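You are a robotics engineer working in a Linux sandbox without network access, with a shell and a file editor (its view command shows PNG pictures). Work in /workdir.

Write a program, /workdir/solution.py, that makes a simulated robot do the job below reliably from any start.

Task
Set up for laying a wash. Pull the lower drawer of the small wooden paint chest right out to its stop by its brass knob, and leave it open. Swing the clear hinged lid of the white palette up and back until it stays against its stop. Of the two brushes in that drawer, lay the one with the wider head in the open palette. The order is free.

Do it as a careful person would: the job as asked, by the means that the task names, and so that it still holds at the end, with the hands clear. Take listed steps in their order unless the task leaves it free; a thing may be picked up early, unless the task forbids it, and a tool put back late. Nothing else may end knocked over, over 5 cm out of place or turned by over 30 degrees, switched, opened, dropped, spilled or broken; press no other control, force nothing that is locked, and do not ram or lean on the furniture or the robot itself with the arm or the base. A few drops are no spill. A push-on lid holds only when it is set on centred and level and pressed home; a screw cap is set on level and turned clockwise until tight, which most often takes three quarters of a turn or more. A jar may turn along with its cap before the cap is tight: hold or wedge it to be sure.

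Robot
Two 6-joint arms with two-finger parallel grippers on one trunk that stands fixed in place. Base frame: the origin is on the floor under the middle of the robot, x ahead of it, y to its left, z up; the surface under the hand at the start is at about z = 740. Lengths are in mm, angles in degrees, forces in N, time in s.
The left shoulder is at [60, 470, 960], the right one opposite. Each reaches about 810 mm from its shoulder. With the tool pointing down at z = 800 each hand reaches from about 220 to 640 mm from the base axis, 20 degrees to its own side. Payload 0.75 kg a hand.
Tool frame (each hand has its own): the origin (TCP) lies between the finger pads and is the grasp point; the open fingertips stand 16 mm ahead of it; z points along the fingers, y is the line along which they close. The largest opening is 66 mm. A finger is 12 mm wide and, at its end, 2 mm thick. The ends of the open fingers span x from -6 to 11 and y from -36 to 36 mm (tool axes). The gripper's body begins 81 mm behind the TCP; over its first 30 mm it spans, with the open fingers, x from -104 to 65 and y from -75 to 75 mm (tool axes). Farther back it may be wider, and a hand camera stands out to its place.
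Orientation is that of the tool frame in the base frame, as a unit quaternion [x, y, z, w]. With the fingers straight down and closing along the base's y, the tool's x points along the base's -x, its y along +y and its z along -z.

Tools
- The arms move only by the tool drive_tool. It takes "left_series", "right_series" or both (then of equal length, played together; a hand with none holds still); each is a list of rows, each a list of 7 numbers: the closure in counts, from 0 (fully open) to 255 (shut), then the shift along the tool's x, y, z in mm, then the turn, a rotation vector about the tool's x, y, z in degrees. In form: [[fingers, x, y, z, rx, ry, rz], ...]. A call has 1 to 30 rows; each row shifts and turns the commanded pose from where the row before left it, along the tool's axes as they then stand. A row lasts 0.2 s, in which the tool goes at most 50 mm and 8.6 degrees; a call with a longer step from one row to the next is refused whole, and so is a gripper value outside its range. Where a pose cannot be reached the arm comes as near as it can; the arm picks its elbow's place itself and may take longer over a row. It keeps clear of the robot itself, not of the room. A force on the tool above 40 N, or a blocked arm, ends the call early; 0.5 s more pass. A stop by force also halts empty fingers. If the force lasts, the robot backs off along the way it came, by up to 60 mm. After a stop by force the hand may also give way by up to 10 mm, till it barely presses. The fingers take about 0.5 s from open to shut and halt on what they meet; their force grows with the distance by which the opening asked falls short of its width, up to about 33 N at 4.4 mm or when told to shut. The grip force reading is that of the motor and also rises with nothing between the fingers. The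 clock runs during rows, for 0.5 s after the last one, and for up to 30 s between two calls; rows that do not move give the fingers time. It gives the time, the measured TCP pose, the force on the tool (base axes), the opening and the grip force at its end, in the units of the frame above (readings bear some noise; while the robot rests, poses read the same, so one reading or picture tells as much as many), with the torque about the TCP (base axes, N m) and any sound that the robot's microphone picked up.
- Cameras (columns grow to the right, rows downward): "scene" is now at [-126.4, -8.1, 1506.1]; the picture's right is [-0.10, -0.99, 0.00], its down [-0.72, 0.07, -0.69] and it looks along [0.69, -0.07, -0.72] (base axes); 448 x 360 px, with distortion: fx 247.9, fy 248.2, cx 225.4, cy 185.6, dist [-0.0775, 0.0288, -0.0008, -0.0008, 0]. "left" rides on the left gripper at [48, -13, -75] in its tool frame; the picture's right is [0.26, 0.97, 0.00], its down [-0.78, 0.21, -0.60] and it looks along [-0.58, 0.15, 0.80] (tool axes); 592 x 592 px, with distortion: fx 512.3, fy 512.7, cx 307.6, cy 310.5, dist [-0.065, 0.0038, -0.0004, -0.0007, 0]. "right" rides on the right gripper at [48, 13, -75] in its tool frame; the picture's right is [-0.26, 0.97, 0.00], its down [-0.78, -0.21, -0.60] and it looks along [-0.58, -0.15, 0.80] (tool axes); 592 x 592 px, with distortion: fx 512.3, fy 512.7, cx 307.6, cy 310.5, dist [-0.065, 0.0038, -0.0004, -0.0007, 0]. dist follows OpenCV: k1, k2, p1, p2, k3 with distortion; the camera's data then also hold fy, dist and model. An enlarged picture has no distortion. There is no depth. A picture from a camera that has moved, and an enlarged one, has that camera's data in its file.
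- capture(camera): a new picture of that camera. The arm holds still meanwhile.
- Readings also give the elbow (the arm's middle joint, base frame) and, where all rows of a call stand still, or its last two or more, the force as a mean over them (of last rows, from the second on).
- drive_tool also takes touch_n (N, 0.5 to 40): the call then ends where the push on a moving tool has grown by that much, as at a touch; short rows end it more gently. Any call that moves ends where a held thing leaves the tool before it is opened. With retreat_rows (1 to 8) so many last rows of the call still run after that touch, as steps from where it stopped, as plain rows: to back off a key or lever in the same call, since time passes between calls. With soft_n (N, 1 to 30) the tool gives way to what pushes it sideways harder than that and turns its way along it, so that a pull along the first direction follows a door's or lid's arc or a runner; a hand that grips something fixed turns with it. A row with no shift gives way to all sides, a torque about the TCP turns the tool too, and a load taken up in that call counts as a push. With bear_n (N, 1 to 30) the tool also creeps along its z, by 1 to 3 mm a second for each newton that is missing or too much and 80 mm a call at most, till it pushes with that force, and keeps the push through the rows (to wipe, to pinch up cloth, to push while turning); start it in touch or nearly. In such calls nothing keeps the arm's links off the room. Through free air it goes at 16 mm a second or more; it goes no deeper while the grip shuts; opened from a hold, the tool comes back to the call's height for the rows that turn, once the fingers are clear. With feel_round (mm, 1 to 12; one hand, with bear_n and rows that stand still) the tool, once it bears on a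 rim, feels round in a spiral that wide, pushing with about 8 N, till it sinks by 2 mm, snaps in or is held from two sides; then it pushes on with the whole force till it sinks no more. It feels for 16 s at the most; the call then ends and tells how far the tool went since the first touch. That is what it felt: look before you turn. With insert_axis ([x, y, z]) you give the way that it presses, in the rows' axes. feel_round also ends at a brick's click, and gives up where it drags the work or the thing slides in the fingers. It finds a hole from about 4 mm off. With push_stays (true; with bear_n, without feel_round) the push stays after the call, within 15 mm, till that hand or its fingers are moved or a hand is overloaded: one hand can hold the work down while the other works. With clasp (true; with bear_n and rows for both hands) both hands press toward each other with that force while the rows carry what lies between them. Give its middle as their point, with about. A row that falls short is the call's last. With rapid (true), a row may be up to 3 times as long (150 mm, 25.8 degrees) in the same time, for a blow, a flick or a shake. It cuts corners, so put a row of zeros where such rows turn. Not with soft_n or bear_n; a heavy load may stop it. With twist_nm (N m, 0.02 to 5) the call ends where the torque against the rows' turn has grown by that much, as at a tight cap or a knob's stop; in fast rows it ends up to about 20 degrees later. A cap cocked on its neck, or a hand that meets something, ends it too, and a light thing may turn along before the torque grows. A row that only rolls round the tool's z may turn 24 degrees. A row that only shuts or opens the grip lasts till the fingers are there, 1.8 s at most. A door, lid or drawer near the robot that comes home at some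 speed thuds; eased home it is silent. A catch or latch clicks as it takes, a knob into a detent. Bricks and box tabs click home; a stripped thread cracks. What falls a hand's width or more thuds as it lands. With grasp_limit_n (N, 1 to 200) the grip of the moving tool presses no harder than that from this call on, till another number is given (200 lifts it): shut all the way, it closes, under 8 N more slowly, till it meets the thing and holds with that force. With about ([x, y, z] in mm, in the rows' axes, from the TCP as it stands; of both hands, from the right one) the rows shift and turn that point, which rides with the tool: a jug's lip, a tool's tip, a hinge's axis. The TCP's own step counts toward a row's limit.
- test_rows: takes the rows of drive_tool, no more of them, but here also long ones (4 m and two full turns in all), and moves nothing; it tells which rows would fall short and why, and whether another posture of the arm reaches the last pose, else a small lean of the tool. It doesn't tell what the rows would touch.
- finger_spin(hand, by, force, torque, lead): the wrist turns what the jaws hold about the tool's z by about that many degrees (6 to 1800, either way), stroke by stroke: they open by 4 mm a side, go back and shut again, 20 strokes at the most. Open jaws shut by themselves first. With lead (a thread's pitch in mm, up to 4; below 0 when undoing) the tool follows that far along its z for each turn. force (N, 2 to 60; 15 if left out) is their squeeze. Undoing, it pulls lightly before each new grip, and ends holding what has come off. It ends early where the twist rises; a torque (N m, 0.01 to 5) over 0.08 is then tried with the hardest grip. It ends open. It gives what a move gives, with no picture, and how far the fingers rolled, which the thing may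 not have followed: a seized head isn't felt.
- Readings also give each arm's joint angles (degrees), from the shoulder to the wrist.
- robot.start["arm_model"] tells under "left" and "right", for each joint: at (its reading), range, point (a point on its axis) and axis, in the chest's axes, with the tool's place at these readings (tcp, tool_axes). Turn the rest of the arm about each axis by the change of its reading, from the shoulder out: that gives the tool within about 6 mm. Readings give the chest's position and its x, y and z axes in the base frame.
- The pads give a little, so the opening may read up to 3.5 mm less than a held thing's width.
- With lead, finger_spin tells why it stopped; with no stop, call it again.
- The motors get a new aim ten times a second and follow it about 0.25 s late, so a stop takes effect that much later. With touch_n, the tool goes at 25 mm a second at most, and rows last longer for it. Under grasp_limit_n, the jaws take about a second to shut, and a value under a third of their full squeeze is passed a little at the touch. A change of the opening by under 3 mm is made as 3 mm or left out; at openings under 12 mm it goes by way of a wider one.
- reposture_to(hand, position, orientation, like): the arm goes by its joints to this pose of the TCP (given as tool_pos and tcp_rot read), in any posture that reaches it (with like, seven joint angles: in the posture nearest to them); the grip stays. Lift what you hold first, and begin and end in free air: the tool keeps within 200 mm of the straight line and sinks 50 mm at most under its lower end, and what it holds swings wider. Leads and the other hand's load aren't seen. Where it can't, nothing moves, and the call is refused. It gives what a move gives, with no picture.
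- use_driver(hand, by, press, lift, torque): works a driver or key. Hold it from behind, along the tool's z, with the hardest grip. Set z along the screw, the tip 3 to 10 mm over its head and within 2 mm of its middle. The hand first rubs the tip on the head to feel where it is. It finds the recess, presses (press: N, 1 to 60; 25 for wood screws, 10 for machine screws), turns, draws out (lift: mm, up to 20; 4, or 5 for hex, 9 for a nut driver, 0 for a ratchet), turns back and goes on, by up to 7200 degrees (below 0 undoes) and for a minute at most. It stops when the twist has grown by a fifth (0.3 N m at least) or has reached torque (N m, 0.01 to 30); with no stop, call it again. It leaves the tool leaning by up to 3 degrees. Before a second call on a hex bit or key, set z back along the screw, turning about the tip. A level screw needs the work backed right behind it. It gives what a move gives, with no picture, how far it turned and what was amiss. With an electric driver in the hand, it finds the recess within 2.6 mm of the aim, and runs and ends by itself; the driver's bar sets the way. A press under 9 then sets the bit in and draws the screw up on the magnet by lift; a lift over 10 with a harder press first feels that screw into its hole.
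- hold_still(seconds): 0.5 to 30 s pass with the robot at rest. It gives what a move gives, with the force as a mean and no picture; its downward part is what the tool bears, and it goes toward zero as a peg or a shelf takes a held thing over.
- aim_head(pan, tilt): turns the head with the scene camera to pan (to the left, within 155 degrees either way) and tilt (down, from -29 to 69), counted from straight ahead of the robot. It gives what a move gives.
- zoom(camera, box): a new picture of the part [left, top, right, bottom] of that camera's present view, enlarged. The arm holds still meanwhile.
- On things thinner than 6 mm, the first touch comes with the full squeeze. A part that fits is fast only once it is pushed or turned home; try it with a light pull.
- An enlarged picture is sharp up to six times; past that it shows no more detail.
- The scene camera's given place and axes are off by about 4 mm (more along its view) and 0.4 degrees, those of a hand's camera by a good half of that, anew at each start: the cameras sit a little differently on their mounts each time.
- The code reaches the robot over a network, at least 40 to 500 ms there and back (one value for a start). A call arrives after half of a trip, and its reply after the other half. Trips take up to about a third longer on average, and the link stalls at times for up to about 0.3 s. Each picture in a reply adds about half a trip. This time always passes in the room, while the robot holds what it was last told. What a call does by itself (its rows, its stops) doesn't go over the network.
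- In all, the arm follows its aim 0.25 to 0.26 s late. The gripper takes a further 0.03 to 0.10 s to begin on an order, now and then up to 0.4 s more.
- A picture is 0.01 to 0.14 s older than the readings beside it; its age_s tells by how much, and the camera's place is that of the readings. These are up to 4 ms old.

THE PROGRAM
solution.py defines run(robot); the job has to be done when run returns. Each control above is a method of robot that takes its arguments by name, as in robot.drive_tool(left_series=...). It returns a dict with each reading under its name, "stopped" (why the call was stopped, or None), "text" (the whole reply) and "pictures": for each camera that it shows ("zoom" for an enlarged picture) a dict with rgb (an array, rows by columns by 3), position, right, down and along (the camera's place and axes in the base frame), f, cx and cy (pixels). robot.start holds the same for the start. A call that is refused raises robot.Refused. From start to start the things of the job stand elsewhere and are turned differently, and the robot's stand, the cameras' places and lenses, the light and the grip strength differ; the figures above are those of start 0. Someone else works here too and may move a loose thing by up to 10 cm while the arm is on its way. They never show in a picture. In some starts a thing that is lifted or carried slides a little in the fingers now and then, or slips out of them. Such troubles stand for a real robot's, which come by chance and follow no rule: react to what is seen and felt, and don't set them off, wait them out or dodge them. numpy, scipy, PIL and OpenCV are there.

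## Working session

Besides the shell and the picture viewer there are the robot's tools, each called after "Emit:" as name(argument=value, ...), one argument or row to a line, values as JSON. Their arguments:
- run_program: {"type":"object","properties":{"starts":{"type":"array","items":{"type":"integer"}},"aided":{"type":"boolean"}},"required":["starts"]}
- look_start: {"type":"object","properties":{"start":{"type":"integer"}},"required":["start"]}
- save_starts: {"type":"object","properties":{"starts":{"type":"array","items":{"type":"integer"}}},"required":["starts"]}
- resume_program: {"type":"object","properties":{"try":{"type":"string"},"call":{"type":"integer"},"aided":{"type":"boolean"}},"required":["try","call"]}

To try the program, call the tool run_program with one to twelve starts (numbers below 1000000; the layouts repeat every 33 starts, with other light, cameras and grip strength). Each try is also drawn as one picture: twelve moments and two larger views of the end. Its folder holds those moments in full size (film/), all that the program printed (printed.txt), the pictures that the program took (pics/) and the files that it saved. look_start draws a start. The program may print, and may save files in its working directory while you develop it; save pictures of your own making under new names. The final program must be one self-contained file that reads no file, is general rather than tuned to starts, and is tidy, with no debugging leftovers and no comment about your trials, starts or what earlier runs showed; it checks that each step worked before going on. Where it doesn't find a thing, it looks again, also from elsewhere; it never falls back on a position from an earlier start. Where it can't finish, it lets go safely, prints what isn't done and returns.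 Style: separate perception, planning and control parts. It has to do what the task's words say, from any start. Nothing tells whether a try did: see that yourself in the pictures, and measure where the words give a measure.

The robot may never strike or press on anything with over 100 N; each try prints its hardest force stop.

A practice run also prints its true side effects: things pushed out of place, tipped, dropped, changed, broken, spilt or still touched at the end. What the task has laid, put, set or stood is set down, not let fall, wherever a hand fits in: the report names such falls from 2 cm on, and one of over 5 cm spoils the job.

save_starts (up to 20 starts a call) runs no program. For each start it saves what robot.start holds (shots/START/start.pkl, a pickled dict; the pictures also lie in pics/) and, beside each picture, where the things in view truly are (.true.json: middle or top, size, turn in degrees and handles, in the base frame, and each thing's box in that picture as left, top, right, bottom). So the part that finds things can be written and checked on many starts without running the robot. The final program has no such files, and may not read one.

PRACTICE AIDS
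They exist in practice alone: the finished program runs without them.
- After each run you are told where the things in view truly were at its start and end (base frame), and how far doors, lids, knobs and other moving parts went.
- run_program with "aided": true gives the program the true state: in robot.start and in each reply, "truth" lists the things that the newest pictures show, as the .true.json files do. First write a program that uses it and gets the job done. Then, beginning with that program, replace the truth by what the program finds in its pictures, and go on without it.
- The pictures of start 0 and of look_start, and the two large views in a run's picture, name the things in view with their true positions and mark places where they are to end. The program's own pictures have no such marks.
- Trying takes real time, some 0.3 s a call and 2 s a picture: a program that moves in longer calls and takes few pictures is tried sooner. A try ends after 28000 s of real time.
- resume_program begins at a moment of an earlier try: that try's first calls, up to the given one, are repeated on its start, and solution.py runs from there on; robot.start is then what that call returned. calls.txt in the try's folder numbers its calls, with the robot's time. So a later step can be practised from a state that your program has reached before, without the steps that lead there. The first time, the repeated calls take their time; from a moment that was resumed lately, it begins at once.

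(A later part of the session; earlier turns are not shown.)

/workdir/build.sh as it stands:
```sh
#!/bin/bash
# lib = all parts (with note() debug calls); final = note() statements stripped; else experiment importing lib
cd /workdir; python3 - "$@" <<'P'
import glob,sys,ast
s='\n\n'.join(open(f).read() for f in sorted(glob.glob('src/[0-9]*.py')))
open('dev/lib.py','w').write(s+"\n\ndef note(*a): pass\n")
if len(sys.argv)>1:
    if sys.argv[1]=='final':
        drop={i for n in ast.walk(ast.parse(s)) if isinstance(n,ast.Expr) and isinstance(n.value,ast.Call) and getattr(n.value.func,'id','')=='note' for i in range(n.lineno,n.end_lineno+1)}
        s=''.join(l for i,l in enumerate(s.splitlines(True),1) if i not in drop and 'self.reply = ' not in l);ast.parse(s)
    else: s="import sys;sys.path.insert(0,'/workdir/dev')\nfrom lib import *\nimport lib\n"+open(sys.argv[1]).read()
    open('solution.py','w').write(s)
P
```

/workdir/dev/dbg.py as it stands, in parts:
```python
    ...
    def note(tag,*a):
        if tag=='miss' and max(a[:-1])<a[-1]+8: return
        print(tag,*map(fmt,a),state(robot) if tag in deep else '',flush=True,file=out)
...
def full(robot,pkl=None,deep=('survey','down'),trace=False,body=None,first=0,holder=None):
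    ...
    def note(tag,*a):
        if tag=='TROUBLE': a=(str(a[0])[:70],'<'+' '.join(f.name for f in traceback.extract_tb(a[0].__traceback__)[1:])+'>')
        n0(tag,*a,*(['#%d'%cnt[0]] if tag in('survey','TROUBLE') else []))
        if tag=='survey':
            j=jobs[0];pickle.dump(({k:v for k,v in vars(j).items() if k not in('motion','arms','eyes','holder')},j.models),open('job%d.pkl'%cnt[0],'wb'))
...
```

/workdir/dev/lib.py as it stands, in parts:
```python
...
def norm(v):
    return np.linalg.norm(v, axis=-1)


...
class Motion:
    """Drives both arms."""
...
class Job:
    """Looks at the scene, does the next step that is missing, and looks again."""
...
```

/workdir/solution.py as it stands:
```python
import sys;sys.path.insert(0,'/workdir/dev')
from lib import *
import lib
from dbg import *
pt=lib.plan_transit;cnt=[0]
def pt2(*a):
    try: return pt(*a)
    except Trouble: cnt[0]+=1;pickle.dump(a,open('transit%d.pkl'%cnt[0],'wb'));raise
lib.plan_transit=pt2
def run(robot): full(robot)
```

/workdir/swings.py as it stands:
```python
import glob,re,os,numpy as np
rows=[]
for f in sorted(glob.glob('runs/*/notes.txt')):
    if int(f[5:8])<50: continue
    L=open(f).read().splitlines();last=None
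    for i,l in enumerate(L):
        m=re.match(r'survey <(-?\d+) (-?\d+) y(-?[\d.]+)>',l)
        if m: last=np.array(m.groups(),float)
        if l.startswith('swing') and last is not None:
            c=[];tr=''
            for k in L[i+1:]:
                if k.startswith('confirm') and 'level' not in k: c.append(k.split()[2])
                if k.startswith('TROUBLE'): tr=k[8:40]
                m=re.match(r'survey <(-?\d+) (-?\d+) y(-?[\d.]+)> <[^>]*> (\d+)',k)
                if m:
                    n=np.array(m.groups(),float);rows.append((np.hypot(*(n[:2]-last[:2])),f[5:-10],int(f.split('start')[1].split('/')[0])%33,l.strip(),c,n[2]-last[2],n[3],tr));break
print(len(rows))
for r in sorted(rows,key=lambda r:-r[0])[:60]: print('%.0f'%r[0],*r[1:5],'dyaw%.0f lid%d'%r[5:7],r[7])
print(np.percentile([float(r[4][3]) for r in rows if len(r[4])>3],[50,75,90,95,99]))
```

Emit:
run_program(
  starts=[304,306,312,313,314,286,288,290,291,293,263,300],
  aided=true,
)

```text
start 304: the program ran to its end; ended at 992 s after 331 calls; force stops 0; side effects: none; picture: runs/118_start304/film.png
truly, at the start (base frame, mm): lower paint drawer middle [784.0, -191.0, 769.0], slid to 0.0 (shut 0.0, open 155.0); palette lid middle [405.0, 184.0, 784.0], turned to -0.0 degrees (shut 0.0, open 109.0); palette middle [405.0, 181.0, 756.0], turned 90.0 degrees
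truly, at the end (base frame, mm): lower paint drawer middle [629.0, -206.0, 769.0], slid to 152.9 (shut 0.0, open 155.0); palette lid middle [464.0, 38.0, 853.0], turned to 109.0 degrees (shut 0.0, open 109.0); wide wash brush middle [426.0, 213.0, 750.0], turned 171.0 degrees; palette middle [406.0, 209.0, 756.0], turned 109.0 degrees
truly, parts that move: lower paint drawer slides from 0 (shut) to 155 (open) mm: 0 at the start, 0 to 155 on the way, 152.9 at the end; palette lid turns from 0 (shut) to 109 (open) degrees: -0 at the start, -0 to 109 on the way, 109 at the end; upper paint drawer slides from 0 (shut) to 155 (open) mm: 0 at the start, 0 to 0 on the way, 0 at the end
Trouble: the palette does not lie as it did
Done.

start 306: the program ran to its end; ended at 788 s after 284 calls; force stops 0; side effects: none; picture: runs/118_start306/film.png
truly, at the start (base frame, mm): lower paint drawer middle [735.0, -240.0, 769.0], slid to 0.0 (shut 0.0, open 155.0); palette lid middle [404.0, 32.0, 784.0], turned to -0.0 degrees (shut 0.0, open 109.0); palette middle [405.0, 29.0, 756.0], turned 107.0 degrees
truly, at the end (base frame, mm): lower paint drawer middle [578.0, -255.0, 769.0], slid to 152.6 (shut 0.0, open 155.0); palette lid middle [474.0, -91.0, 853.0], turned to 109.0 degrees (shut 0.0, open 109.0); wide wash brush middle [394.0, 72.0, 750.0], turned -178.0 degrees; palette middle [381.0, 64.0, 756.0], turned 121.0 degrees
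truly, parts that move: lower paint drawer slides from 0 (shut) to 155 (open) mm: 0 at the start, 0 to 155 on the way, 152.6 at the end; palette lid turns from 0 (shut) to 109 (open) degrees: -0 at the start, -0 to 109 on the way, 109 at the end; upper paint drawer slides from 0 (shut) to 155 (open) mm: 0 at the start, 0 to 0 on the way, 0 at the end
Done.

start 312: the program ran to its end; ended at 739 s after 253 calls; force stops 0; side effects: none; picture: runs/118_start312/film.png
truly, at the start (base frame, mm): lower paint drawer middle [784.0, -191.0, 769.0], slid to 0.0 (shut 0.0, open 155.0); palette lid middle [414.0, 217.0, 784.0], turned to -0.0 degrees (shut 0.0, open 109.0); palette middle [416.0, 220.0, 756.0], turned -128.0 degrees
truly, at the end (base frame, mm): lower paint drawer middle [629.0, -205.0, 769.0], slid to 154.0 (shut 0.0, open 155.0); palette lid middle [524.0, 364.0, 853.0], turned to 109.0 degrees (shut 0.0, open 109.0); wide wash brush middle [404.0, 226.0, 750.0], turned 142.0 degrees; palette middle [416.0, 220.0, 756.0], turned -127.0 degrees
truly, parts that move: lower paint drawer slides from 0 (shut) to 155 (open) mm: 0 at the start, 0 to 155 on the way, 154 at the end; palette lid turns from 0 (shut) to 109 (open) degrees: -0 at the start, -0 to 109 on the way, 109 at the end; upper paint drawer slides from 0 (shut) to 155 (open) mm: 0 at the start, 0 to 0 on the way, 0 at the end
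Done.

start 313: the program ran to its end; ended at 840 s after 292 calls; force stops 1, the hardest at 43 N; side effects: none; picture: runs/118_start313/film.png
truly, at the start (base frame, mm): lower paint drawer middle [784.0, -241.0, 769.0], slid to 0.0 (shut 0.0, open 155.0); palette lid middle [403.0, 29.0, 784.0], turned to -0.0 degrees (shut 0.0, open 109.0); palette middle [404.0, 32.0, 756.0], turned -110.0 degrees
truly, at the end (base frame, mm): lower paint drawer middle [629.0, -255.0, 769.0], slid to 153.2 (shut 0.0, open 155.0); palette lid middle [483.0, 204.0, 853.0], turned to 109.0 degrees (shut 0.0, open 109.0); wide wash brush middle [373.0, 59.0, 750.0], turned -61.0 degrees; palette middle [390.0, 49.0, 756.0], turned -121.0 degrees
truly, parts that move: lower paint drawer slides from 0 (shut) to 155 (open) mm: 0 at the start, 0 to 155 on the way, 153.2 at the end; palette lid turns from 0 (shut) to 109 (open) degrees: -0 at the start, -0 to 109 on the way, 109 at the end; upper paint drawer slides from 0 (shut) to 155 (open) mm: 0 at the start, 0 to 0 on the way, 0 at the end
Trouble: stopped in row 13 (left hand): the force on the tool passed its limit at 43 N (the readings are from after the stop); the commanded pose is now the measured one
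Done.

start 314: the program ran to its end; ended at 1004 s after 347 calls; force stops 1, the hardest at 44 N; side effects: none; picture: runs/118_start314/film.png
truly, at the start (base frame, mm): lower paint drawer middle [784.0, -341.0, 769.0], slid to 0.0 (shut 0.0, open 155.0); palette lid middle [380.0, 41.0, 784.0], turned to -0.0 degrees (shut 0.0, open 109.0); palette middle [380.0, 44.0, 756.0], turned -93.0 degrees
truly, at the end (base frame, mm): lower paint drawer middle [627.0, -355.0, 769.0], slid to 153.8 (shut 0.0, open 155.0); palette lid middle [452.0, 191.0, 853.0], turned to 109.0 degrees (shut 0.0, open 109.0); wide wash brush middle [369.0, 29.0, 753.0], turned -34.0 degrees; palette middle [392.0, 20.0, 756.0], turned -109.0 degrees
truly, parts that move: lower paint drawer slides from 0 (shut) to 155 (open) mm: 0 at the start, 0 to 155 on the way, 153.8 at the end; palette lid turns from 0 (shut) to 109 (open) degrees: -0 at the start, -0 to 109 on the way, 109 at the end; upper paint drawer slides from 0 (shut) to 155 (open) mm: 0 at the start, 0 to 0 on the way, 0 at the end
Trouble: stopped in row 10 (left hand): the force on the tool passed its limit at 44 N (the readings are from after the stop); the commanded pose is now the measured one
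Done.

start 286: the program ran to its end; ended at 705 s after 262 calls; force stops 0; side effects: none; picture: runs/118_start286/film.png
truly, at the start (base frame, mm): lower paint drawer middle [784.0, -191.0, 769.0], slid to 0.0 (shut 0.0, open 155.0); palette lid middle [394.0, 16.0, 784.0], turned to -0.0 degrees (shut 0.0, open 109.0); palette middle [396.0, 18.0, 756.0], turned -141.0 degrees
truly, at the end (base frame, mm): lower paint drawer middle [628.0, -205.0, 769.0], slid to 155.0 (shut 0.0, open 155.0); palette lid middle [465.0, 205.0, 853.0], turned to 109.0 degrees (shut 0.0, open 109.0); wide wash brush middle [358.0, 56.0, 750.0], turned -58.0 degrees; palette middle [377.0, 48.0, 756.0], turned -119.0 degrees
truly, parts that move: lower paint drawer slides from 0 (shut) to 155 (open) mm: 0 at the start, 0 to 155 on the way, 155 at the end; palette lid turns from 0 (shut) to 109 (open) degrees: -0 at the start, -0 to 109 on the way, 109 at the end; upper paint drawer slides from 0 (shut) to 155 (open) mm: 0 at the start, 0 to 0 on the way, 0 at the end; bucket handle turns from -36 (shut) to 100 (open) degrees: -36 at the start, -36 to -36 on the way, -36 at the end
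Done.

start 288: the program ran to its end; ended at 908 s after 334 calls; force stops 0; side effects: none; picture: runs/118_start288/film.png
truly, at the start (base frame, mm): lower paint drawer middle [784.0, -241.0, 769.0], slid to 0.0 (shut 0.0, open 155.0); palette lid middle [406.0, 148.0, 784.0], turned to -0.0 degrees (shut 0.0, open 109.0); palette middle [407.0, 151.0, 756.0], turned -106.0 degrees
truly, at the end (base frame, mm): lower paint drawer middle [626.0, -255.0, 769.0], slid to 155.0 (shut 0.0, open 155.0); palette lid middle [484.0, 314.0, 853.0], turned to 109.0 degrees (shut 0.0, open 109.0); wide wash brush middle [398.0, 159.0, 751.0], turned 141.0 degrees; palette middle [402.0, 153.0, 756.0], turned -117.0 degrees
truly, parts that move: lower paint drawer slides from 0 (shut) to 155 (open) mm: 0 at the start, 0 to 155 on the way, 155 at the end; palette lid turns from 0 (shut) to 109 (open) degrees: -0 at the start, -0 to 109 on the way, 109 at the end; upper paint drawer slides from 0 (shut) to 155 (open) mm: 0 at the start, 0 to 0 on the way, 0 at the end
Done.

start 290: the program ran to its end; ended at 955 s after 351 calls; force stops 0; side effects: none; picture: runs/118_start290/film.png
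truly, at the start (base frame, mm): lower paint drawer middle [785.0, -240.0, 769.0], slid to 0.0 (shut 0.0, open 155.0); palette lid middle [391.0, -38.0, 784.0], turned to -0.0 degrees (shut 0.0, open 109.0); palette middle [391.0, -35.0, 756.0], turned -90.0 degrees
truly, at the end (base frame, mm): lower paint drawer middle [623.0, -256.0, 769.0], slid to 155.0 (shut 0.0, open 155.0); palette lid middle [335.0, 166.0, 853.0], turned to 109.0 degrees (shut 0.0, open 109.0); wide wash brush middle [392.0, 1.0, 752.0], turned -128.0 degrees; palette middle [403.0, -1.0, 756.0], turned -68.0 degrees
truly, parts that move: lower paint drawer slides from 0 (shut) to 155 (open) mm: 0 at the start, 0 to 155 on the way, 155 at the end; palette lid turns from 0 (shut) to 109 (open) degrees: -0 at the start, -0 to 109 on the way, 109 at the end; upper paint drawer slides from 0 (shut) to 155 (open) mm: 0 at the start, 0 to 0 on the way, 0 at the end; bucket handle turns from -36 (shut) to 100 (open) degrees: -36 at the start, -36 to -36 on the way, -36 at the end
Trouble: stopped in row 21 (right hand): the held thing left the tool; the commanded pose is now the measured one
Done.

start 291: the program ran to its end; ended at 908 s after 287 calls; force stops 1, the hardest at 40 N; side effects: none; picture: runs/118_start291/film.png
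truly, at the start (base frame, mm): lower paint drawer middle [734.0, -241.0, 769.0], slid to 0.0 (shut 0.0, open 155.0); palette lid middle [401.0, 205.0, 784.0], turned to -0.0 degrees (shut 0.0, open 109.0); palette middle [403.0, 207.0, 756.0], turned -142.0 degrees
truly, at the end (base frame, mm): lower paint drawer middle [577.0, -255.0, 769.0], slid to 154.6 (shut 0.0, open 155.0); palette lid middle [545.0, 319.0, 853.0], turned to 109.0 degrees (shut 0.0, open 109.0); wide wash brush middle [399.0, 221.0, 750.0], turned 143.0 degrees; palette middle [403.0, 208.0, 756.0], turned -142.0 degrees
truly, parts that move: lower paint drawer slides from 0 (shut) to 155 (open) mm: 0 at the start, 0 to 155 on the way, 154.6 at the end; palette lid turns from 0 (shut) to 109 (open) degrees: -0 at the start, -0 to 109 on the way, 109 at the end; upper paint drawer slides from 0 (shut) to 155 (open) mm: 0 at the start, 0 to 0 on the way, 0 at the end
Trouble: stopped in row 13 (left hand): the force on the tool passed its limit at 40 N (the readings are from after the stop); the commanded pose is now the measured one
Done.

start 293: the program ran to its end; ended at 784 s after 281 calls; force stops 0; side effects: none; picture: runs/118_start293/film.png
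truly, at the start (base frame, mm): lower paint drawer middle [784.0, -241.0, 769.0], slid to 0.0 (shut 0.0, open 155.0); palette lid middle [476.0, 153.0, 784.0], turned to -0.0 degrees (shut 0.0, open 109.0); palette middle [475.0, 156.0, 756.0], turned -65.0 degrees
truly, at the end (base frame, mm): lower paint drawer middle [629.0, -256.0, 769.0], slid to 152.9 (shut 0.0, open 155.0); palette lid middle [400.0, 321.0, 853.0], turned to 109.0 degrees (shut 0.0, open 109.0); wide wash brush middle [457.0, 144.0, 751.0], turned 179.0 degrees; palette middle [474.0, 157.0, 756.0], turned -65.0 degrees
truly, parts that move: lower paint drawer slides from 0 (shut) to 155 (open) mm: 0 at the start, 0 to 155 on the way, 152.9 at the end; palette lid turns from 0 (shut) to 109 (open) degrees: -0 at the start, -0 to 109 on the way, 109 at the end; upper paint drawer slides from 0 (shut) to 155 (open) mm: 0 at the start, 0 to 0 on the way, 0 at the end; easel frame turns from 0 (shut) to 7 (open) degrees: 0 at the start, 0 to 0 on the way, 0 at the end
Done.

start 263: the program ran to its end; ended at 848 s after 313 calls; force stops 0; side effects: none; picture: runs/118_start263/film.png
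truly, at the start (base frame, mm): lower paint drawer middle [784.0, -191.0, 769.0], slid to 0.0 (shut 0.0, open 155.0); palette lid middle [444.0, 141.0, 784.0], turned to -0.0 degrees (shut 0.0, open 109.0); palette middle [444.0, 138.0, 756.0], turned 83.0 degrees
truly, at the end (base frame, mm): lower paint drawer middle [629.0, -207.0, 769.0], slid to 152.7 (shut 0.0, open 155.0); palette lid middle [478.0, -30.0, 853.0], turned to 109.0 degrees (shut 0.0, open 109.0); wide wash brush middle [454.0, 152.0, 750.0], turned 163.0 degrees; palette middle [440.0, 146.0, 756.0], turned 102.0 degrees
truly, parts that move: lower paint drawer slides from 0 (shut) to 155 (open) mm: 0 at the start, 0 to 155 on the way, 152.7 at the end; palette lid turns from 0 (shut) to 109 (open) degrees: -0 at the start, -0 to 109 on the way, 109 at the end; upper paint drawer slides from 0 (shut) to 155 (open) mm: 0 at the start, 0 to 0 on the way, 0 at the end
Done.

start 300: the program ran to its end; ended at 817 s after 302 calls; force stops 0; side effects: none; picture: runs/118_start300/film.png
truly, at the start (base frame, mm): lower paint drawer middle [734.0, -241.0, 769.0], slid to 0.0 (shut 0.0, open 155.0); palette lid middle [391.0, 177.0, 784.0], turned to -0.0 degrees (shut 0.0, open 109.0); palette middle [392.0, 180.0, 756.0], turned -113.0 degrees
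truly, at the end (base frame, mm): lower paint drawer middle [577.0, -256.0, 769.0], slid to 154.7 (shut 0.0, open 155.0); palette lid middle [496.0, 340.0, 853.0], turned to 109.0 degrees (shut 0.0, open 109.0); wide wash brush middle [385.0, 198.0, 750.0], turned 145.0 degrees; palette middle [398.0, 189.0, 756.0], turned -123.0 degrees
truly, parts that move: lower paint drawer slides from 0 (shut) to 155 (open) mm: 0 at the start, 0 to 155 on the way, 154.7 at the end; palette lid turns from 0 (shut) to 109 (open) degrees: -0 at the start, -0 to 109 on the way, 109 at the end; upper paint drawer slides from 0 (shut) to 155 (open) mm: 0 at the start, 0 to 0 on the way, 0 at the end; easel frame turns from 0 (shut) to 7 (open) degrees: 0 at the start, 0 to 0 on the way, 0 at the end
Done.
```

```bash
cd /workdir; sed -i 's/<50: continue/<int(os.environ.get("R",50)): continue/' swings.py; R=118 python3 swings.py; grep -B6 TROUBLE runs/118_start{313,314,291,290,304}/notes.txt | cut -c1-210
```

```text
12
6 118_start304 7 swing [l27] ['0.08', '0.10', '0.26', '1.8'] dyaw0 lid109 
1 118_start291 27 swing [r14 l41] ['0.06', '0.05', '0.14', '0.12', '1.1'] dyaw-0 lid109 
1 118_start300 3 swing [r18 l41] ['0.12', '0.16', '0.28', '0.41', '0.27'] dyaw0 lid109 
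1 118_start313 16 swing [r36 l37] ['0.17', '0.06', '0.34', '0.77', '0.46'] dyaw-0 lid109 
1 118_start314 17 swing [r36 l39] ['0.20', '0.19', '0.40', '0.43', '0.46'] dyaw0 lid109 
0 118_start263 32 swing [l12] ['0.10', '0.06', '0.17', '0.12'] dyaw-0 lid109 
0 118_start286 22 swing [r36 l37] ['0.19', '0.16', '0.17', '0.44', '0.77'] dyaw0 lid109 
0 118_start288 24 swing [r27 l38] ['0.26', '0.29', '0.28', '0.15', '0.12'] dyaw0 lid109 
0 118_start290 26 swing [r23] ['0.16', '0.14', '0.36', '0.36'] dyaw0 lid109 
0 118_start293 29 swing [r29 l38] ['0.06', '0.04', '0.17', '0.29', '0.36'] dyaw0 lid109 
0 118_start306 9 swing [l36 r40] ['0.21', '0.18', '0.86', '0.13', '0.11'] dyaw-0 lid109 
0 118_start312 15 swing [l39] ['0.22', '0.26', '0.23', '0.44'] dyaw0 lid109 
[0.385  0.44   0.737  1.2335 1.6867]
runs/118_start313/notes.txt-survey <406 21 y-110.4> <673 -262 y4.5> 0 0.00 #87 T[404 32 756 y-110.0 t0 lid -0.0 dr 0.0]
runs/118_start313/notes.txt-pry [r21 l21] 20.0 [63.2 113.1] 
runs/118_start313/notes.txt-confirm 0.86 0.07 0.17 
runs/118_start313/notes.txt-confirm level -0.02 
runs/118_start313/notes.txt-confirm 0.84 0.07 0.18 
runs/118_start313/notes.txt-confirm level 0.01 
runs/118_start313/notes.txt:TROUBLE stopped in row 13 (left hand): the force on the tool passed its limit  <work_on_lid unlatch pry squeeze follow _send> #101 
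--
runs/118_start314/notes.txt-survey <401 17 y-111.4> <680 -359 y3.8> 0 -1.0 #171 T[394 21 756 y-111.0 t0 lid -0.0 dr 0.0]
runs/118_start314/notes.txt-pry [r21 l23] 20.0 [74.8 119.9] 
runs/118_start314/notes.txt-confirm 0.92 0.12 0.51 
runs/118_start314/notes.txt-confirm level -0.15 
runs/118_start314/notes.txt-confirm 0.89 0.05 0.59 
runs/118_start314/notes.txt-confirm level -0.19 
runs/118_start314/notes.txt:TROUBLE stopped in row 10 (left hand): the force on the tool passed its limit  <work_on_lid unlatch pry squeeze follow _send> #186 
--
runs/118_start291/notes.txt-hold right 9.4 
runs/118_start291/notes.txt-grip [-8.0 0.42 -2.0 62.0 0.42 -2.0] 
runs/118_start291/notes.txt-lay l25 
runs/118_start291/notes.txt-confirm 0.85 0.08 0.18 
runs/118_start291/notes.txt-confirm level -0.05 
runs/118_start291/notes.txt-hold left 6.5 
runs/118_start291/notes.txt:TROUBLE stopped in row 13 (left hand): the force on the tool passed its limit  <move_brush set_down arrive travel follow _send> #253 
--
runs/118_start290/notes.txt-survey <404 -5 y-67.9> <666 -256 y4.6> 109.0 153.0 #239 T[405 1 756 y-68.0 t0 lid 109.0 dr 155.0]
runs/118_start290/notes.txt-brush 756.0 [<603 -231 y-84.0> 25.4] [<650 -238 y-84.0> 13.0] 
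runs/118_start290/notes.txt-sight 0.62 -0.00 
runs/118_start290/notes.txt-pick r7 2.0 
runs/118_start290/notes.txt-floor [-1.4 -1.2 3.0] 
runs/118_start290/notes.txt-hold right 10.5 
runs/118_start290/notes.txt:TROUBLE stopped in row 21 (right hand): the held thing left the tool; the comm <move_brush pick follow _send> #257 
--
runs/118_start304/notes.txt-travel 0.24 0.04 
runs/118_start304/notes.txt-survey <403 178 y89.5> <668 -200 y4.6> 0 -1.0 #90 T[405 181 756 y90.0 t0 lid -0.0 dr 0.0]
runs/118_start304/notes.txt-shove <403 178 y53.5> [l5] 
runs/118_start304/notes.txt-confirm 0.92 0.10 0.15 
runs/118_start304/notes.txt-confirm level 0.01 
runs/118_start304/notes.txt-confirm 0.75 75.3 75.9 
runs/118_start304/notes.txt:TROUBLE the palette does not lie as it did <work_on_lid unlatch shove drag approach confirm_palette> #99 
```

```bash
cd /workdir; grep -n -B14 -A28 TROUBLE runs/118_start291/notes.txt | cut -c1-200; sed -n 244,262p runs/118_start291/calls.txt; ls runs/118_start291/pics | grep png | tail -32 | tr '\n' ' '
```

```text
55-brush 756.0 [<553 -227 y-84.0> 26.0] [<602 -232 y-84.0> 13.0] 
56-sight 0.65 -0.00 
57-pick r8 -2.5 
58-floor [-3.5 -1.0 -0.40] 
59-hold right 10.4 
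60-hold right 10.4 
61-meeting 39.2 7.2 10.6 0.83 330.0 900.0 25.0 270.0 
62-meet r22 l23 
63-hold right 9.4 
64-grip [-8.0 0.42 -2.0 62.0 0.42 -2.0] 
65-lay l25 
66-confirm 0.85 0.08 0.18 
67-confirm level -0.05 
68-hold left 6.5 
69:TROUBLE stopped in row 13 (left hand): the force on the tool passed its limit  <move_brush set_down arrive travel follow _send> #253 
70-share 0.94 <397 208 y-141.8> <397 209 y-141.8> 
71-clear 128.1 
72-travel 0.24 0.02 
73-stop 156.0 156.0 
74-survey <397 209 y-141.8> <618 -251 y5.0> 109.0 156.0 #263 T[403 208 756 y-142.0 t0 lid 109.0 dr 154.6]
75-lay l25 
76-confirm 0.83 0.13 0.16 
77-confirm level -0.03 
78-hold left 6.5 
79-down [-1.4 -0.15 0.08] T[403 208 756 y-142.0 t0 lid 109.0 dr 154.6]
80-share 0.94 <397 208 y-141.8> <397 208 y-141.8> 
81-clear 129.2 
82-travel 0.24 0.02 
83-stop 156.0 156.0 
84-survey <397 208 y-141.8> <618 -251 y5.0> 109.0 156.0 #282 T[403 208 756 y-142.0 t0 lid 109.0 dr 154.6]
85-brush 756.0 [<602 -232 y-84.0> 14.0] 
86-brush 744.0 [<420 202 y144.0> 24.4] 
244 792.4 s drive_tool
245 795.6 s drive_tool
246 799.9 s drive_tool
247 805.1 s drive_tool
248 808.6 s drive_tool
249 809.1 s zoom
250 814.3 s drive_tool
251 816.9 s drive_tool
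252 819.6 s drive_tool
253 823.1 s drive_tool
254 829.1 s drive_tool
255 831.8 s drive_tool
256 835.3 s drive_tool
257 839.6 s drive_tool
258 843.0 s drive_tool
259 843.6 s zoom
260 844.5 s zoom
261 845.2 s zoom
262 846.0 s zoom
219_zoom.png 221_zoom.png 223_zoom.png 225_zoom.png 227_zoom.png 230_zoom.png 238_zoom.png 239_zoom.png 240_zoom.png 241_zoom.png 242_zoom.png 243_scene.png 244_zoom.png 252_right.png 279_zoom.png 293_zoom.png 304_zoom.png 305_zoom.png 306_zoom.png 307_zoom.png 308_zoom.png 309_scene.png 313_zoom.png 316_scene.png 323_zoom.png 324_zoom.png 325_zoom.png 326_zoom.png 327_zoom.png 328_scene.png 329_zoom.png 330_zoom.png 
```

```bash
cd /workdir; ./build.sh final; awk 'length>120' solution.py | wc -l; python3 -m pyflakes solution.py 2>&1 | head; grep -n "note(\|self.reply" solution.py | head; cp solution.py bak/solution_ctx14a.py; rm -rf bak/ctx14a; cp -r src bak/ctx14a
```

```text
0
python3.13: No module named pyflakes
```

Emit:
run_program(
  starts=[317,318,319,320,321,322,323,324,325,326,327,328],
)

```text
start 317: the program ran to its end; ended at 2643 s after 782 calls; force stops 8, the hardest at 40 N; side effects: none; picture: runs/119_start317/film.png
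truly, at the start (base frame, mm): lower paint drawer middle [835.0, -240.0, 769.0], slid to 0.0 (shut 0.0, open 155.0); palette lid middle [451.0, 180.0, 784.0], turned to -0.0 degrees (shut 0.0, open 109.0); palette middle [448.0, 180.0, 756.0], turned -2.0 degrees
truly, at the end (base frame, mm): lower paint drawer middle [676.0, -256.0, 769.0], slid to 153.8 (shut 0.0, open 155.0); palette lid middle [279.0, 124.0, 853.0], turned to 109.0 degrees (shut 0.0, open 109.0); wide wash brush middle [464.0, 167.0, 750.0], turned 138.0 degrees; palette middle [447.0, 189.0, 756.0], turned 21.0 degrees
truly, parts that move: lower paint drawer slides from 0 (shut) to 155 (open) mm: 0 at the start, 0 to 155 on the way, 153.8 at the end; palette lid turns from 0 (shut) to 109 (open) degrees: -0 at the start, -0 to 109 on the way, 109 at the end; upper paint drawer slides from 0 (shut) to 155 (open) mm: 0 at the start, 0 to 0 on the way, 0 at the end
Trouble: stopped in row 11 (right hand): the force on the tool passed its limit at 40 N (the readings are from after the stop); the commanded pose is now the measured one
Trouble: stopped in row 14 (left hand): the force on the tool passed its limit at 40 N (the readings are from after the stop); the commanded pose is now the measured one
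Trouble: stopped in row 17 (right hand): the force on the tool passed its limit at 40 N (the readings are from after the stop); the commanded pose is now the measured one
Trouble: stopped in row 18 (right hand): the force on the tool passed its limit at 40 N (the readings are from after the stop); the commanded pose is now the measured one
Trouble: stopped in row 13 (right hand): the force on the tool passed its limit at 40 N (the readings are from after the stop); the commanded pose is now the measured one
Trouble: stopped in row 17 (right hand): the force on the tool passed its limit at 40 N (the readings are from after the stop); the commanded pose is now the measured one
Trouble: stopped in row 14 (right hand): the force on the tool passed its limit at 40 N (the readings are from after the stop); the commanded pose is now the measured one
Trouble: stopped in row 8 (right hand): the force on the tool passed its limit at 40 N (the readings are from after the stop); the commanded pose is now the measured one
Trouble: the brush has slid in the fingers
Trouble: the brush has slid in the fingers
Done.

start 318: the program ran to its end; ended at 894 s after 336 calls; force stops 0; side effects: none; picture: runs/119_start318/film.png
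truly, at the start (base frame, mm): lower paint drawer middle [735.0, -240.0, 769.0], slid to 0.0 (shut 0.0, open 155.0); palette lid middle [374.0, -25.0, 784.0], turned to -0.0 degrees (shut 0.0, open 109.0); palette middle [371.0, -26.0, 756.0], turned 12.0 degrees
truly, at the end (base frame, mm): lower paint drawer middle [579.0, -254.0, 769.0], slid to 153.3 (shut 0.0, open 155.0); palette lid middle [178.0, -15.0, 853.0], turned to 109.0 degrees (shut 0.0, open 109.0); wide wash brush middle [353.0, -24.0, 750.0], turned -101.0 degrees; palette middle [359.0, -18.0, 756.0], turned -1.0 degrees
truly, parts that move: lower paint drawer slides from 0 (shut) to 155 (open) mm: 0 at the start, 0 to 155 on the way, 153.3 at the end; palette lid turns from 0 (shut) to 109 (open) degrees: -0 at the start, -0 to 109 on the way, 109 at the end; upper paint drawer slides from 0 (shut) to 155 (open) mm: 0 at the start, 0 to 0 on the way, 0 at the end; dryer switch slides from 0 (shut) to 12 (open) mm: 0 at the start, 0 to 0 on the way, 0 at the end
Trouble: stopped in row 13 (left hand): the arm was blocked (hand on something outside); the commanded pose is now the measured one
Done.

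start 319: the program ran to its end; ended at 730 s after 252 calls; force stops 0; side effects: none; picture: runs/119_start319/film.png
truly, at the start (base frame, mm): lower paint drawer middle [784.0, -191.0, 769.0], slid to 0.0 (shut 0.0, open 155.0); palette lid middle [394.0, 16.0, 784.0], turned to -0.0 degrees (shut 0.0, open 109.0); palette middle [396.0, 18.0, 756.0], turned -141.0 degrees
truly, at the end (base frame, mm): lower paint drawer middle [627.0, -207.0, 769.0], slid to 154.8 (shut 0.0, open 155.0); palette lid middle [472.0, 217.0, 853.0], turned to 109.0 degrees (shut 0.0, open 109.0); wide wash brush middle [366.0, 69.0, 750.0], turned -58.0 degrees; palette middle [383.0, 60.0, 756.0], turned -119.0 degrees
truly, parts that move: lower paint drawer slides from 0 (shut) to 155 (open) mm: 0 at the start, 0 to 155 on the way, 154.8 at the end; palette lid turns from 0 (shut) to 109 (open) degrees: -0 at the start, -0 to 109 on the way, 109 at the end; upper paint drawer slides from 0 (shut) to 155 (open) mm: 0 at the start, 0 to 0 on the way, 0 at the end; bucket handle turns from -36 (shut) to 100 (open) degrees: -36 at the start, -36 to -36 on the way, -36 at the end
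Done.

start 320: the program ran to its end; ended at 841 s after 282 calls; force stops 0; side effects: none; picture: runs/119_start320/film.png
truly, at the start (base frame, mm): lower paint drawer middle [734.0, -241.0, 769.0], slid to 0.0 (shut 0.0, open 155.0); palette lid middle [417.0, -8.0, 784.0], turned to -0.0 degrees (shut 0.0, open 109.0); palette middle [414.0, -7.0, 756.0], turned -11.0 degrees
truly, at the end (base frame, mm): lower paint drawer middle [579.0, -255.0, 769.0], slid to 154.0 (shut 0.0, open 155.0); palette lid middle [276.0, 145.0, 853.0], turned to 109.0 degrees (shut 0.0, open 109.0); wide wash brush middle [407.0, 20.0, 750.0], turned 23.0 degrees; palette middle [420.0, 37.0, 756.0], turned -37.0 degrees
truly, parts that move: lower paint drawer slides from 0 (shut) to 155 (open) mm: 0 at the start, 0 to 155 on the way, 154 at the end; palette lid turns from 0 (shut) to 109 (open) degrees: -0 at the start, -0 to 109 on the way, 109 at the end; upper paint drawer slides from 0 (shut) to 155 (open) mm: 0 at the start, 0 to 0 on the way, 0 at the end; easel frame turns from 0 (shut) to 7 (open) degrees: 0 at the start, 0 to 0 on the way, 0 at the end
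Done.

start 321: the program ran to its end; ended at 920 s after 323 calls; force stops 0; side effects: none; picture: runs/119_start321/film.png
truly, at the start (base frame, mm): lower paint drawer middle [785.0, -240.0, 769.0], slid to 0.0 (shut 0.0, open 155.0); palette lid middle [406.0, 148.0, 784.0], turned to -0.0 degrees (shut 0.0, open 109.0); palette middle [407.0, 151.0, 756.0], turned -106.0 degrees
truly, at the end (base frame, mm): lower paint drawer middle [621.0, -257.0, 769.0], slid to 155.0 (shut 0.0, open 155.0); palette lid middle [484.0, 317.0, 853.0], turned to 109.0 degrees (shut 0.0, open 109.0); wide wash brush middle [391.0, 169.0, 751.0], turned 140.0 degrees; palette middle [404.0, 155.0, 756.0], turned -116.0 degrees
truly, parts that move: lower paint drawer slides from 0 (shut) to 155 (open) mm: 0 at the start, 0 to 155 on the way, 155 at the end; palette lid turns from 0 (shut) to 109 (open) degrees: -0 at the start, -0 to 109 on the way, 109 at the end; upper paint drawer slides from 0 (shut) to 155 (open) mm: 0 at the start, 0 to 0 on the way, 0 at the end
Done.

start 322: the program ran to its end; ended at 638 s after 245 calls; force stops 0; side effects: none; picture: runs/119_start322/film.png
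truly, at the start (base frame, mm): lower paint drawer middle [784.0, -191.0, 769.0], slid to 0.0 (shut 0.0, open 155.0); palette lid middle [432.0, 18.0, 784.0], turned to -0.0 degrees (shut 0.0, open 109.0); palette middle [429.0, 17.0, 756.0], turned 27.0 degrees
truly, at the end (base frame, mm): lower paint drawer middle [628.0, -206.0, 769.0], slid to 154.8 (shut 0.0, open 155.0); palette lid middle [209.0, -3.0, 853.0], turned to 109.0 degrees (shut 0.0, open 109.0); wide wash brush middle [392.0, -8.0, 752.0], turned -55.0 degrees; palette middle [388.0, 14.0, 756.0], turned 5.0 degrees
truly, parts that move: lower paint drawer slides from 0 (shut) to 155 (open) mm: 0 at the start, 0 to 155 on the way, 154.8 at the end; palette lid turns from 0 (shut) to 109 (open) degrees: -0 at the start, -0 to 109 on the way, 109 at the end; upper paint drawer slides from 0 (shut) to 155 (open) mm: 0 at the start, 0 to 0 on the way, 0 at the end
Done.

start 323: the program ran to its end; ended at 749 s after 265 calls; force stops 0; side effects: none; picture: runs/119_start323/film.png
truly, at the start (base frame, mm): lower paint drawer middle [784.0, -241.0, 769.0], slid to 0.0 (shut 0.0, open 155.0); palette lid middle [391.0, -38.0, 784.0], turned to -0.0 degrees (shut 0.0, open 109.0); palette middle [391.0, -35.0, 756.0], turned -90.0 degrees
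truly, at the end (base frame, mm): lower paint drawer middle [630.0, -255.0, 769.0], slid to 152.5 (shut 0.0, open 155.0); palette lid middle [343.0, 172.0, 853.0], turned to 109.0 degrees (shut 0.0, open 109.0); wide wash brush middle [394.0, 4.0, 752.0], turned -129.0 degrees; palette middle [406.0, 3.0, 756.0], turned -69.0 degrees
truly, parts that move: lower paint drawer slides from 0 (shut) to 155 (open) mm: 0 at the start, 0 to 155 on the way, 152.5 at the end; palette lid turns from 0 (shut) to 109 (open) degrees: -0 at the start, -0 to 109 on the way, 109 at the end; upper paint drawer slides from 0 (shut) to 155 (open) mm: 0 at the start, 0 to 0 on the way, 0 at the end
Done.

start 324: the program ran to its end; ended at 738 s after 281 calls; force stops 0; side effects: none; picture: runs/119_start324/film.png
truly, at the start (base frame, mm): lower paint drawer middle [734.0, -241.0, 769.0], slid to 0.0 (shut 0.0, open 155.0); palette lid middle [401.0, 205.0, 784.0], turned to -0.0 degrees (shut 0.0, open 109.0); palette middle [403.0, 207.0, 756.0], turned -142.0 degrees
truly, at the end (base frame, mm): lower paint drawer middle [577.0, -256.0, 769.0], slid to 153.9 (shut 0.0, open 155.0); palette lid middle [544.0, 326.0, 853.0], turned to 109.0 degrees (shut 0.0, open 109.0); wide wash brush middle [388.0, 238.0, 751.0], turned 141.0 degrees; palette middle [397.0, 222.0, 756.0], turned -145.0 degrees
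truly, parts that move: lower paint drawer slides from 0 (shut) to 155 (open) mm: 0 at the start, 0 to 155 on the way, 153.9 at the end; palette lid turns from 0 (shut) to 109 (open) degrees: -0 at the start, -0 to 109 on the way, 109 at the end; upper paint drawer slides from 0 (shut) to 155 (open) mm: 0 at the start, 0 to 0 on the way, 0 at the end; easel frame turns from 0 (shut) to 7 (open) degrees: 0 at the start, 0 to 0 on the way, 0 at the end
Trouble: the palette does not lie as it did
Done.

start 325: the program ran to its end; ended at 768 s after 280 calls; force stops 0; side effects: none; picture: runs/119_start325/film.png
truly, at the start (base frame, mm): lower paint drawer middle [784.0, -191.0, 769.0], slid to 0.0 (shut 0.0, open 155.0); palette lid middle [407.0, 170.0, 784.0], turned to -0.0 degrees (shut 0.0, open 109.0); palette middle [410.0, 170.0, 756.0], turned 174.0 degrees
truly, at the end (base frame, mm): lower paint drawer middle [631.0, -204.0, 769.0], slid to 152.1 (shut 0.0, open 155.0); palette lid middle [577.0, 226.0, 853.0], turned to 109.0 degrees (shut 0.0, open 109.0); wide wash brush middle [405.0, 181.0, 752.0], turned 138.0 degrees; palette middle [406.0, 167.0, 756.0], turned -161.0 degrees
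truly, parts that move: lower paint drawer slides from 0 (shut) to 155 (open) mm: 0 at the start, 0 to 155 on the way, 152.1 at the end; palette lid turns from 0 (shut) to 109 (open) degrees: -0 at the start, -0 to 109 on the way, 109 at the end; upper paint drawer slides from 0 (shut) to 155 (open) mm: 0 at the start, 0 to 0 on the way, 0 at the end
Done.

start 326: the program ran to its end; ended at 721 s after 263 calls; force stops 0; side effects: none; picture: runs/119_start326/film.png
truly, at the start (base frame, mm): lower paint drawer middle [784.0, -241.0, 769.0], slid to 0.0 (shut 0.0, open 155.0); palette lid middle [476.0, 153.0, 784.0], turned to -0.0 degrees (shut 0.0, open 109.0); palette middle [475.0, 156.0, 756.0], turned -65.0 degrees
truly, at the end (base frame, mm): lower paint drawer middle [628.0, -255.0, 769.0], slid to 154.7 (shut 0.0, open 155.0); palette lid middle [401.0, 321.0, 853.0], turned to 109.0 degrees (shut 0.0, open 109.0); wide wash brush middle [454.0, 152.0, 751.0], turned 174.0 degrees; palette middle [476.0, 157.0, 756.0], turned -66.0 degrees
truly, parts that move: lower paint drawer slides from 0 (shut) to 155 (open) mm: 0 at the start, 0 to 155 on the way, 154.7 at the end; palette lid turns from 0 (shut) to 109 (open) degrees: -0 at the start, -0 to 109 on the way, 109 at the end; upper paint drawer slides from 0 (shut) to 155 (open) mm: 0 at the start, 0 to 0 on the way, 0 at the end; easel frame turns from 0 (shut) to 7 (open) degrees: 0 at the start, 0 to 0 on the way, 0 at the end
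Done.

start 327: the program ran to its end; ended at 877 s after 276 calls; force stops 0; side effects: none; picture: runs/119_start327/film.png
truly, at the start (base frame, mm): lower paint drawer middle [785.0, -240.0, 769.0], slid to 0.0 (shut 0.0, open 155.0); palette lid middle [411.0, 72.0, 784.0], turned to -0.0 degrees (shut 0.0, open 109.0); palette middle [408.0, 72.0, 756.0], turned 3.0 degrees
truly, at the end (base frame, mm): lower paint drawer middle [628.0, -255.0, 769.0], slid to 155.0 (shut 0.0, open 155.0); palette lid middle [230.0, 28.0, 853.0], turned to 109.0 degrees (shut 0.0, open 109.0); wide wash brush middle [404.0, 61.0, 750.0], turned -77.0 degrees; palette middle [405.0, 71.0, 756.0], turned 14.0 degrees
truly, parts that move: lower paint drawer slides from 0 (shut) to 155 (open) mm: 0 at the start, 0 to 155 on the way, 155 at the end; palette lid turns from 0 (shut) to 109 (open) degrees: -0 at the start, -0 to 109 on the way, 109 at the end; upper paint drawer slides from 0 (shut) to 155 (open) mm: 0 at the start, 0 to 0 on the way, 0 at the end
Done.

start 328: the program ran to its end; ended at 785 s after 263 calls; force stops 0; side effects: none; picture: runs/119_start328/film.png
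truly, at the start (base frame, mm): lower paint drawer middle [835.0, -240.0, 769.0], slid to 0.0 (shut 0.0, open 155.0); palette lid middle [556.0, 156.0, 784.0], turned to -0.0 degrees (shut 0.0, open 109.0); palette middle [555.0, 159.0, 756.0], turned -62.0 degrees
truly, at the end (base frame, mm): lower paint drawer middle [677.0, -255.0, 769.0], slid to 155.0 (shut 0.0, open 155.0); palette lid middle [474.0, 318.0, 853.0], turned to 109.0 degrees (shut 0.0, open 109.0); wide wash brush middle [536.0, 148.0, 750.0], turned -1.0 degrees; palette middle [556.0, 157.0, 756.0], turned -63.0 degrees
truly, parts that move: lower paint drawer slides from 0 (shut) to 155 (open) mm: 0 at the start, 0 to 155 on the way, 155 at the end; palette lid turns from 0 (shut) to 109 (open) degrees: -0 at the start, -0 to 109 on the way, 109 at the end; upper paint drawer slides from 0 (shut) to 155 (open) mm: 0 at the start, 0 to 0 on the way, 0 at the end
Trouble: the brush has slid in the fingers
Done.
```

```bash
cd /workdir; cat pm.py; grep -v "drive_tool$\|zoom$\|capture$" runs/119_start318/calls.txt | head; grep -v "drive_tool$\|zoom$\|capture$" runs/119_start317/calls.txt | head -20
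```

```text
import sys,glob
run=sys.argv[1];a,b=map(float,sys.argv[2:4])
calls=[l.split() for l in open(f'runs/{run}/calls.txt')]
pics=sorted((f.split('/')[-1] for f in glob.glob(f'runs/{run}/pics/*.png') if not f.split('/')[-1].startswith('000')),key=lambda s:int(s.split('_')[0]))
shots=[c for c in calls if c[3] in('zoom','capture')]
print(len(pics),len(shots))
print('  '.join(f'c{c[0]}@{float(c[1]):.0f}={p[:-4]}' for c,p in zip(shots,pics) if a<=float(c[1])<=b))
6 21.5 s aim_head
4 16.3 s aim_head
```

View /workdir/runs/119_start317/film.png

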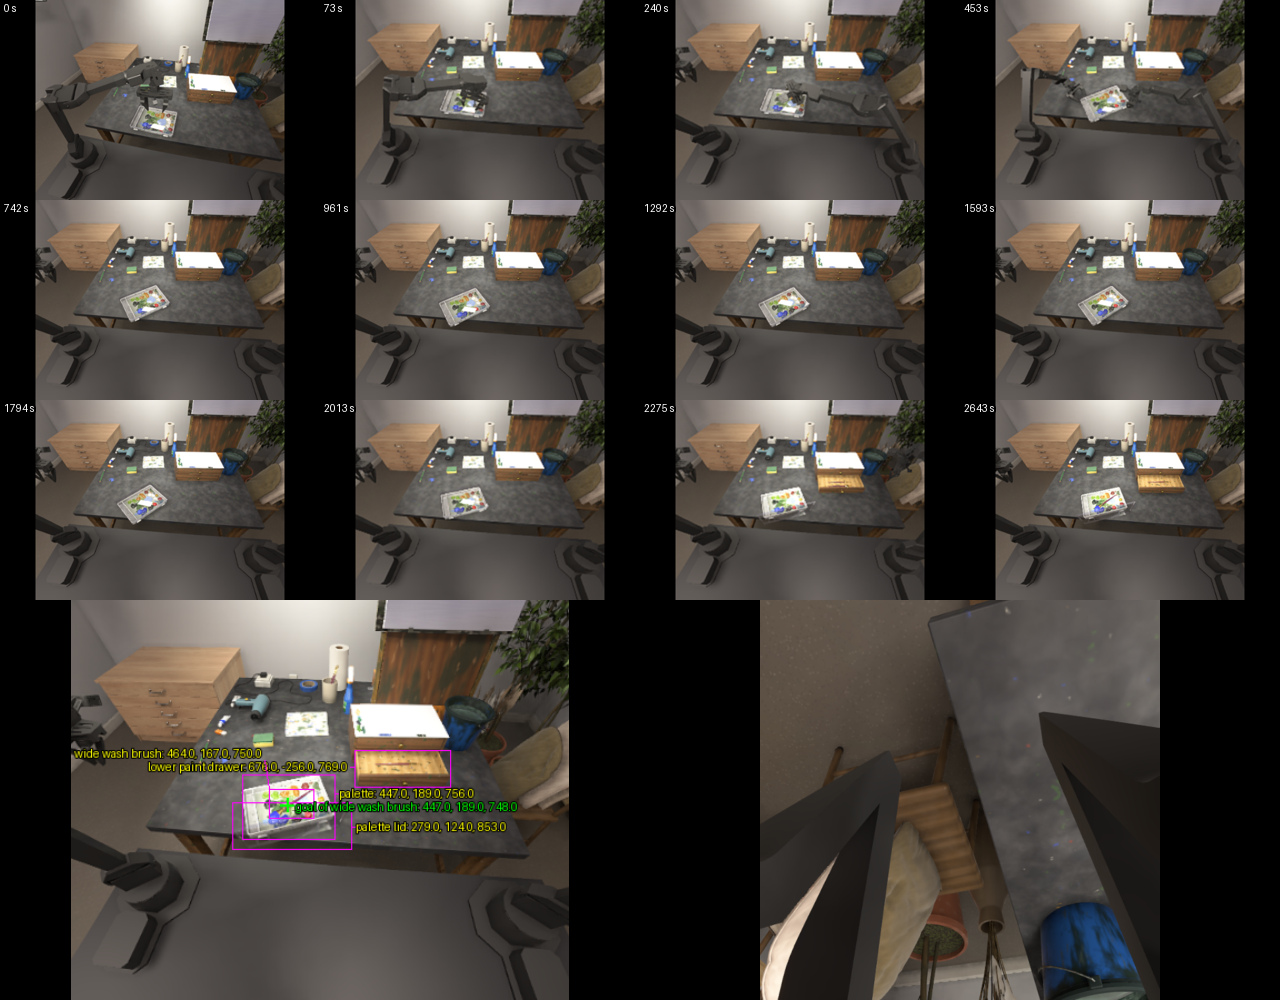

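```bash
cd /workdir; cat > dev/e_tr.py <<'E'
from dbg import *
def run(robot):
    sq=Job.squeeze;sd=Motion._send
    def s2(m,steps):
        try: sd(m,steps)
        except Trouble as t:
            lib.note('stop',*[x for n in steps[0] for x in (n[0],'q',np.round(m.arms[n].joints).astype(int).tolist(),'F',np.round(m.reply[n+'_contact_force']).astype(int).tolist())]);raise
    def sq2(j,moves,stage,force,pace=4):
        try: sq(j,moves,stage,force,pace)
        finally:
            if force>6: lib.note('f',stage,float(force),*[x for m in moves for x in (m.name[0],float(norm(j.motion.reply[m.name+'_contact_force'])))])
    Job.squeeze=sq2;Motion._send=s2
    full(robot)
E
./build.sh dev/e_tr.py
```

```text
(no output)
```

Emit:
run_program(
  starts=[317,318],
  aided=true,
)

```text
start 317: the program ran to its end; ended at 1265 s after 406 calls; force stops 1, the hardest at 42 N; side effects: none; picture: runs/120_start317/film.png
truly, at the start (base frame, mm): lower paint drawer middle [835.0, -240.0, 769.0], slid to 0.0 (shut 0.0, open 155.0); palette lid middle [451.0, 180.0, 784.0], turned to -0.0 degrees (shut 0.0, open 109.0); palette middle [448.0, 180.0, 756.0], turned -2.0 degrees
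truly, at the end (base frame, mm): lower paint drawer middle [674.0, -256.0, 769.0], slid to 155.0 (shut 0.0, open 155.0); palette lid middle [299.0, 139.0, 853.0], turned to 109.0 degrees (shut 0.0, open 109.0); wide wash brush middle [477.0, 184.0, 751.0], turned 141.0 degrees; palette middle [467.0, 203.0, 756.0], turned 21.0 degrees
truly, parts that move: lower paint drawer slides from 0 (shut) to 155 (open) mm: 0 at the start, 0 to 155 on the way, 155 at the end; palette lid turns from 0 (shut) to 109 (open) degrees: -0 at the start, -0 to 109 on the way, 109 at the end; upper paint drawer slides from 0 (shut) to 155 (open) mm: 0 at the start, 0 to 0 on the way, 0 at the end; easel frame turns from 0 (shut) to 7 (open) degrees: 0 at the start, 0 to 0 on the way, 0 at the end
Trouble: stopped in row 13 (left hand): the force on the tool passed its limit at 42 N (the readings are from after the stop); the commanded pose is now the measured one
Trouble: stopped in row 5 (right hand): the held thing left the tool; the commanded pose is now the measured one
Done.

start 318: the program ran to its end; ended at 711 s after 285 calls; force stops 0; side effects: none; picture: runs/120_start318/film.png
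truly, at the start (base frame, mm): lower paint drawer middle [735.0, -240.0, 769.0], slid to 0.0 (shut 0.0, open 155.0); palette lid middle [374.0, -25.0, 784.0], turned to -0.0 degrees (shut 0.0, open 109.0); palette middle [371.0, -26.0, 756.0], turned 12.0 degrees
truly, at the end (base frame, mm): lower paint drawer middle [578.0, -253.0, 769.0], slid to 154.4 (shut 0.0, open 155.0); palette lid middle [177.0, -26.0, 853.0], turned to 109.0 degrees (shut 0.0, open 109.0); wide wash brush middle [352.0, -41.0, 751.0], turned -105.0 degrees; palette middle [357.0, -28.0, 756.0], turned -1.0 degrees
truly, parts that move: lower paint drawer slides from 0 (shut) to 155 (open) mm: 0 at the start, 0 to 155 on the way, 154.4 at the end; palette lid turns from 0 (shut) to 109 (open) degrees: -0 at the start, -0 to 109 on the way, 109 at the end; upper paint drawer slides from 0 (shut) to 155 (open) mm: 0 at the start, 0 to 0 on the way, 0 at the end; dryer switch slides from 0 (shut) to 12 (open) mm: 0 at the start, 0 to 0 on the way, 0 at the end
Done.
```

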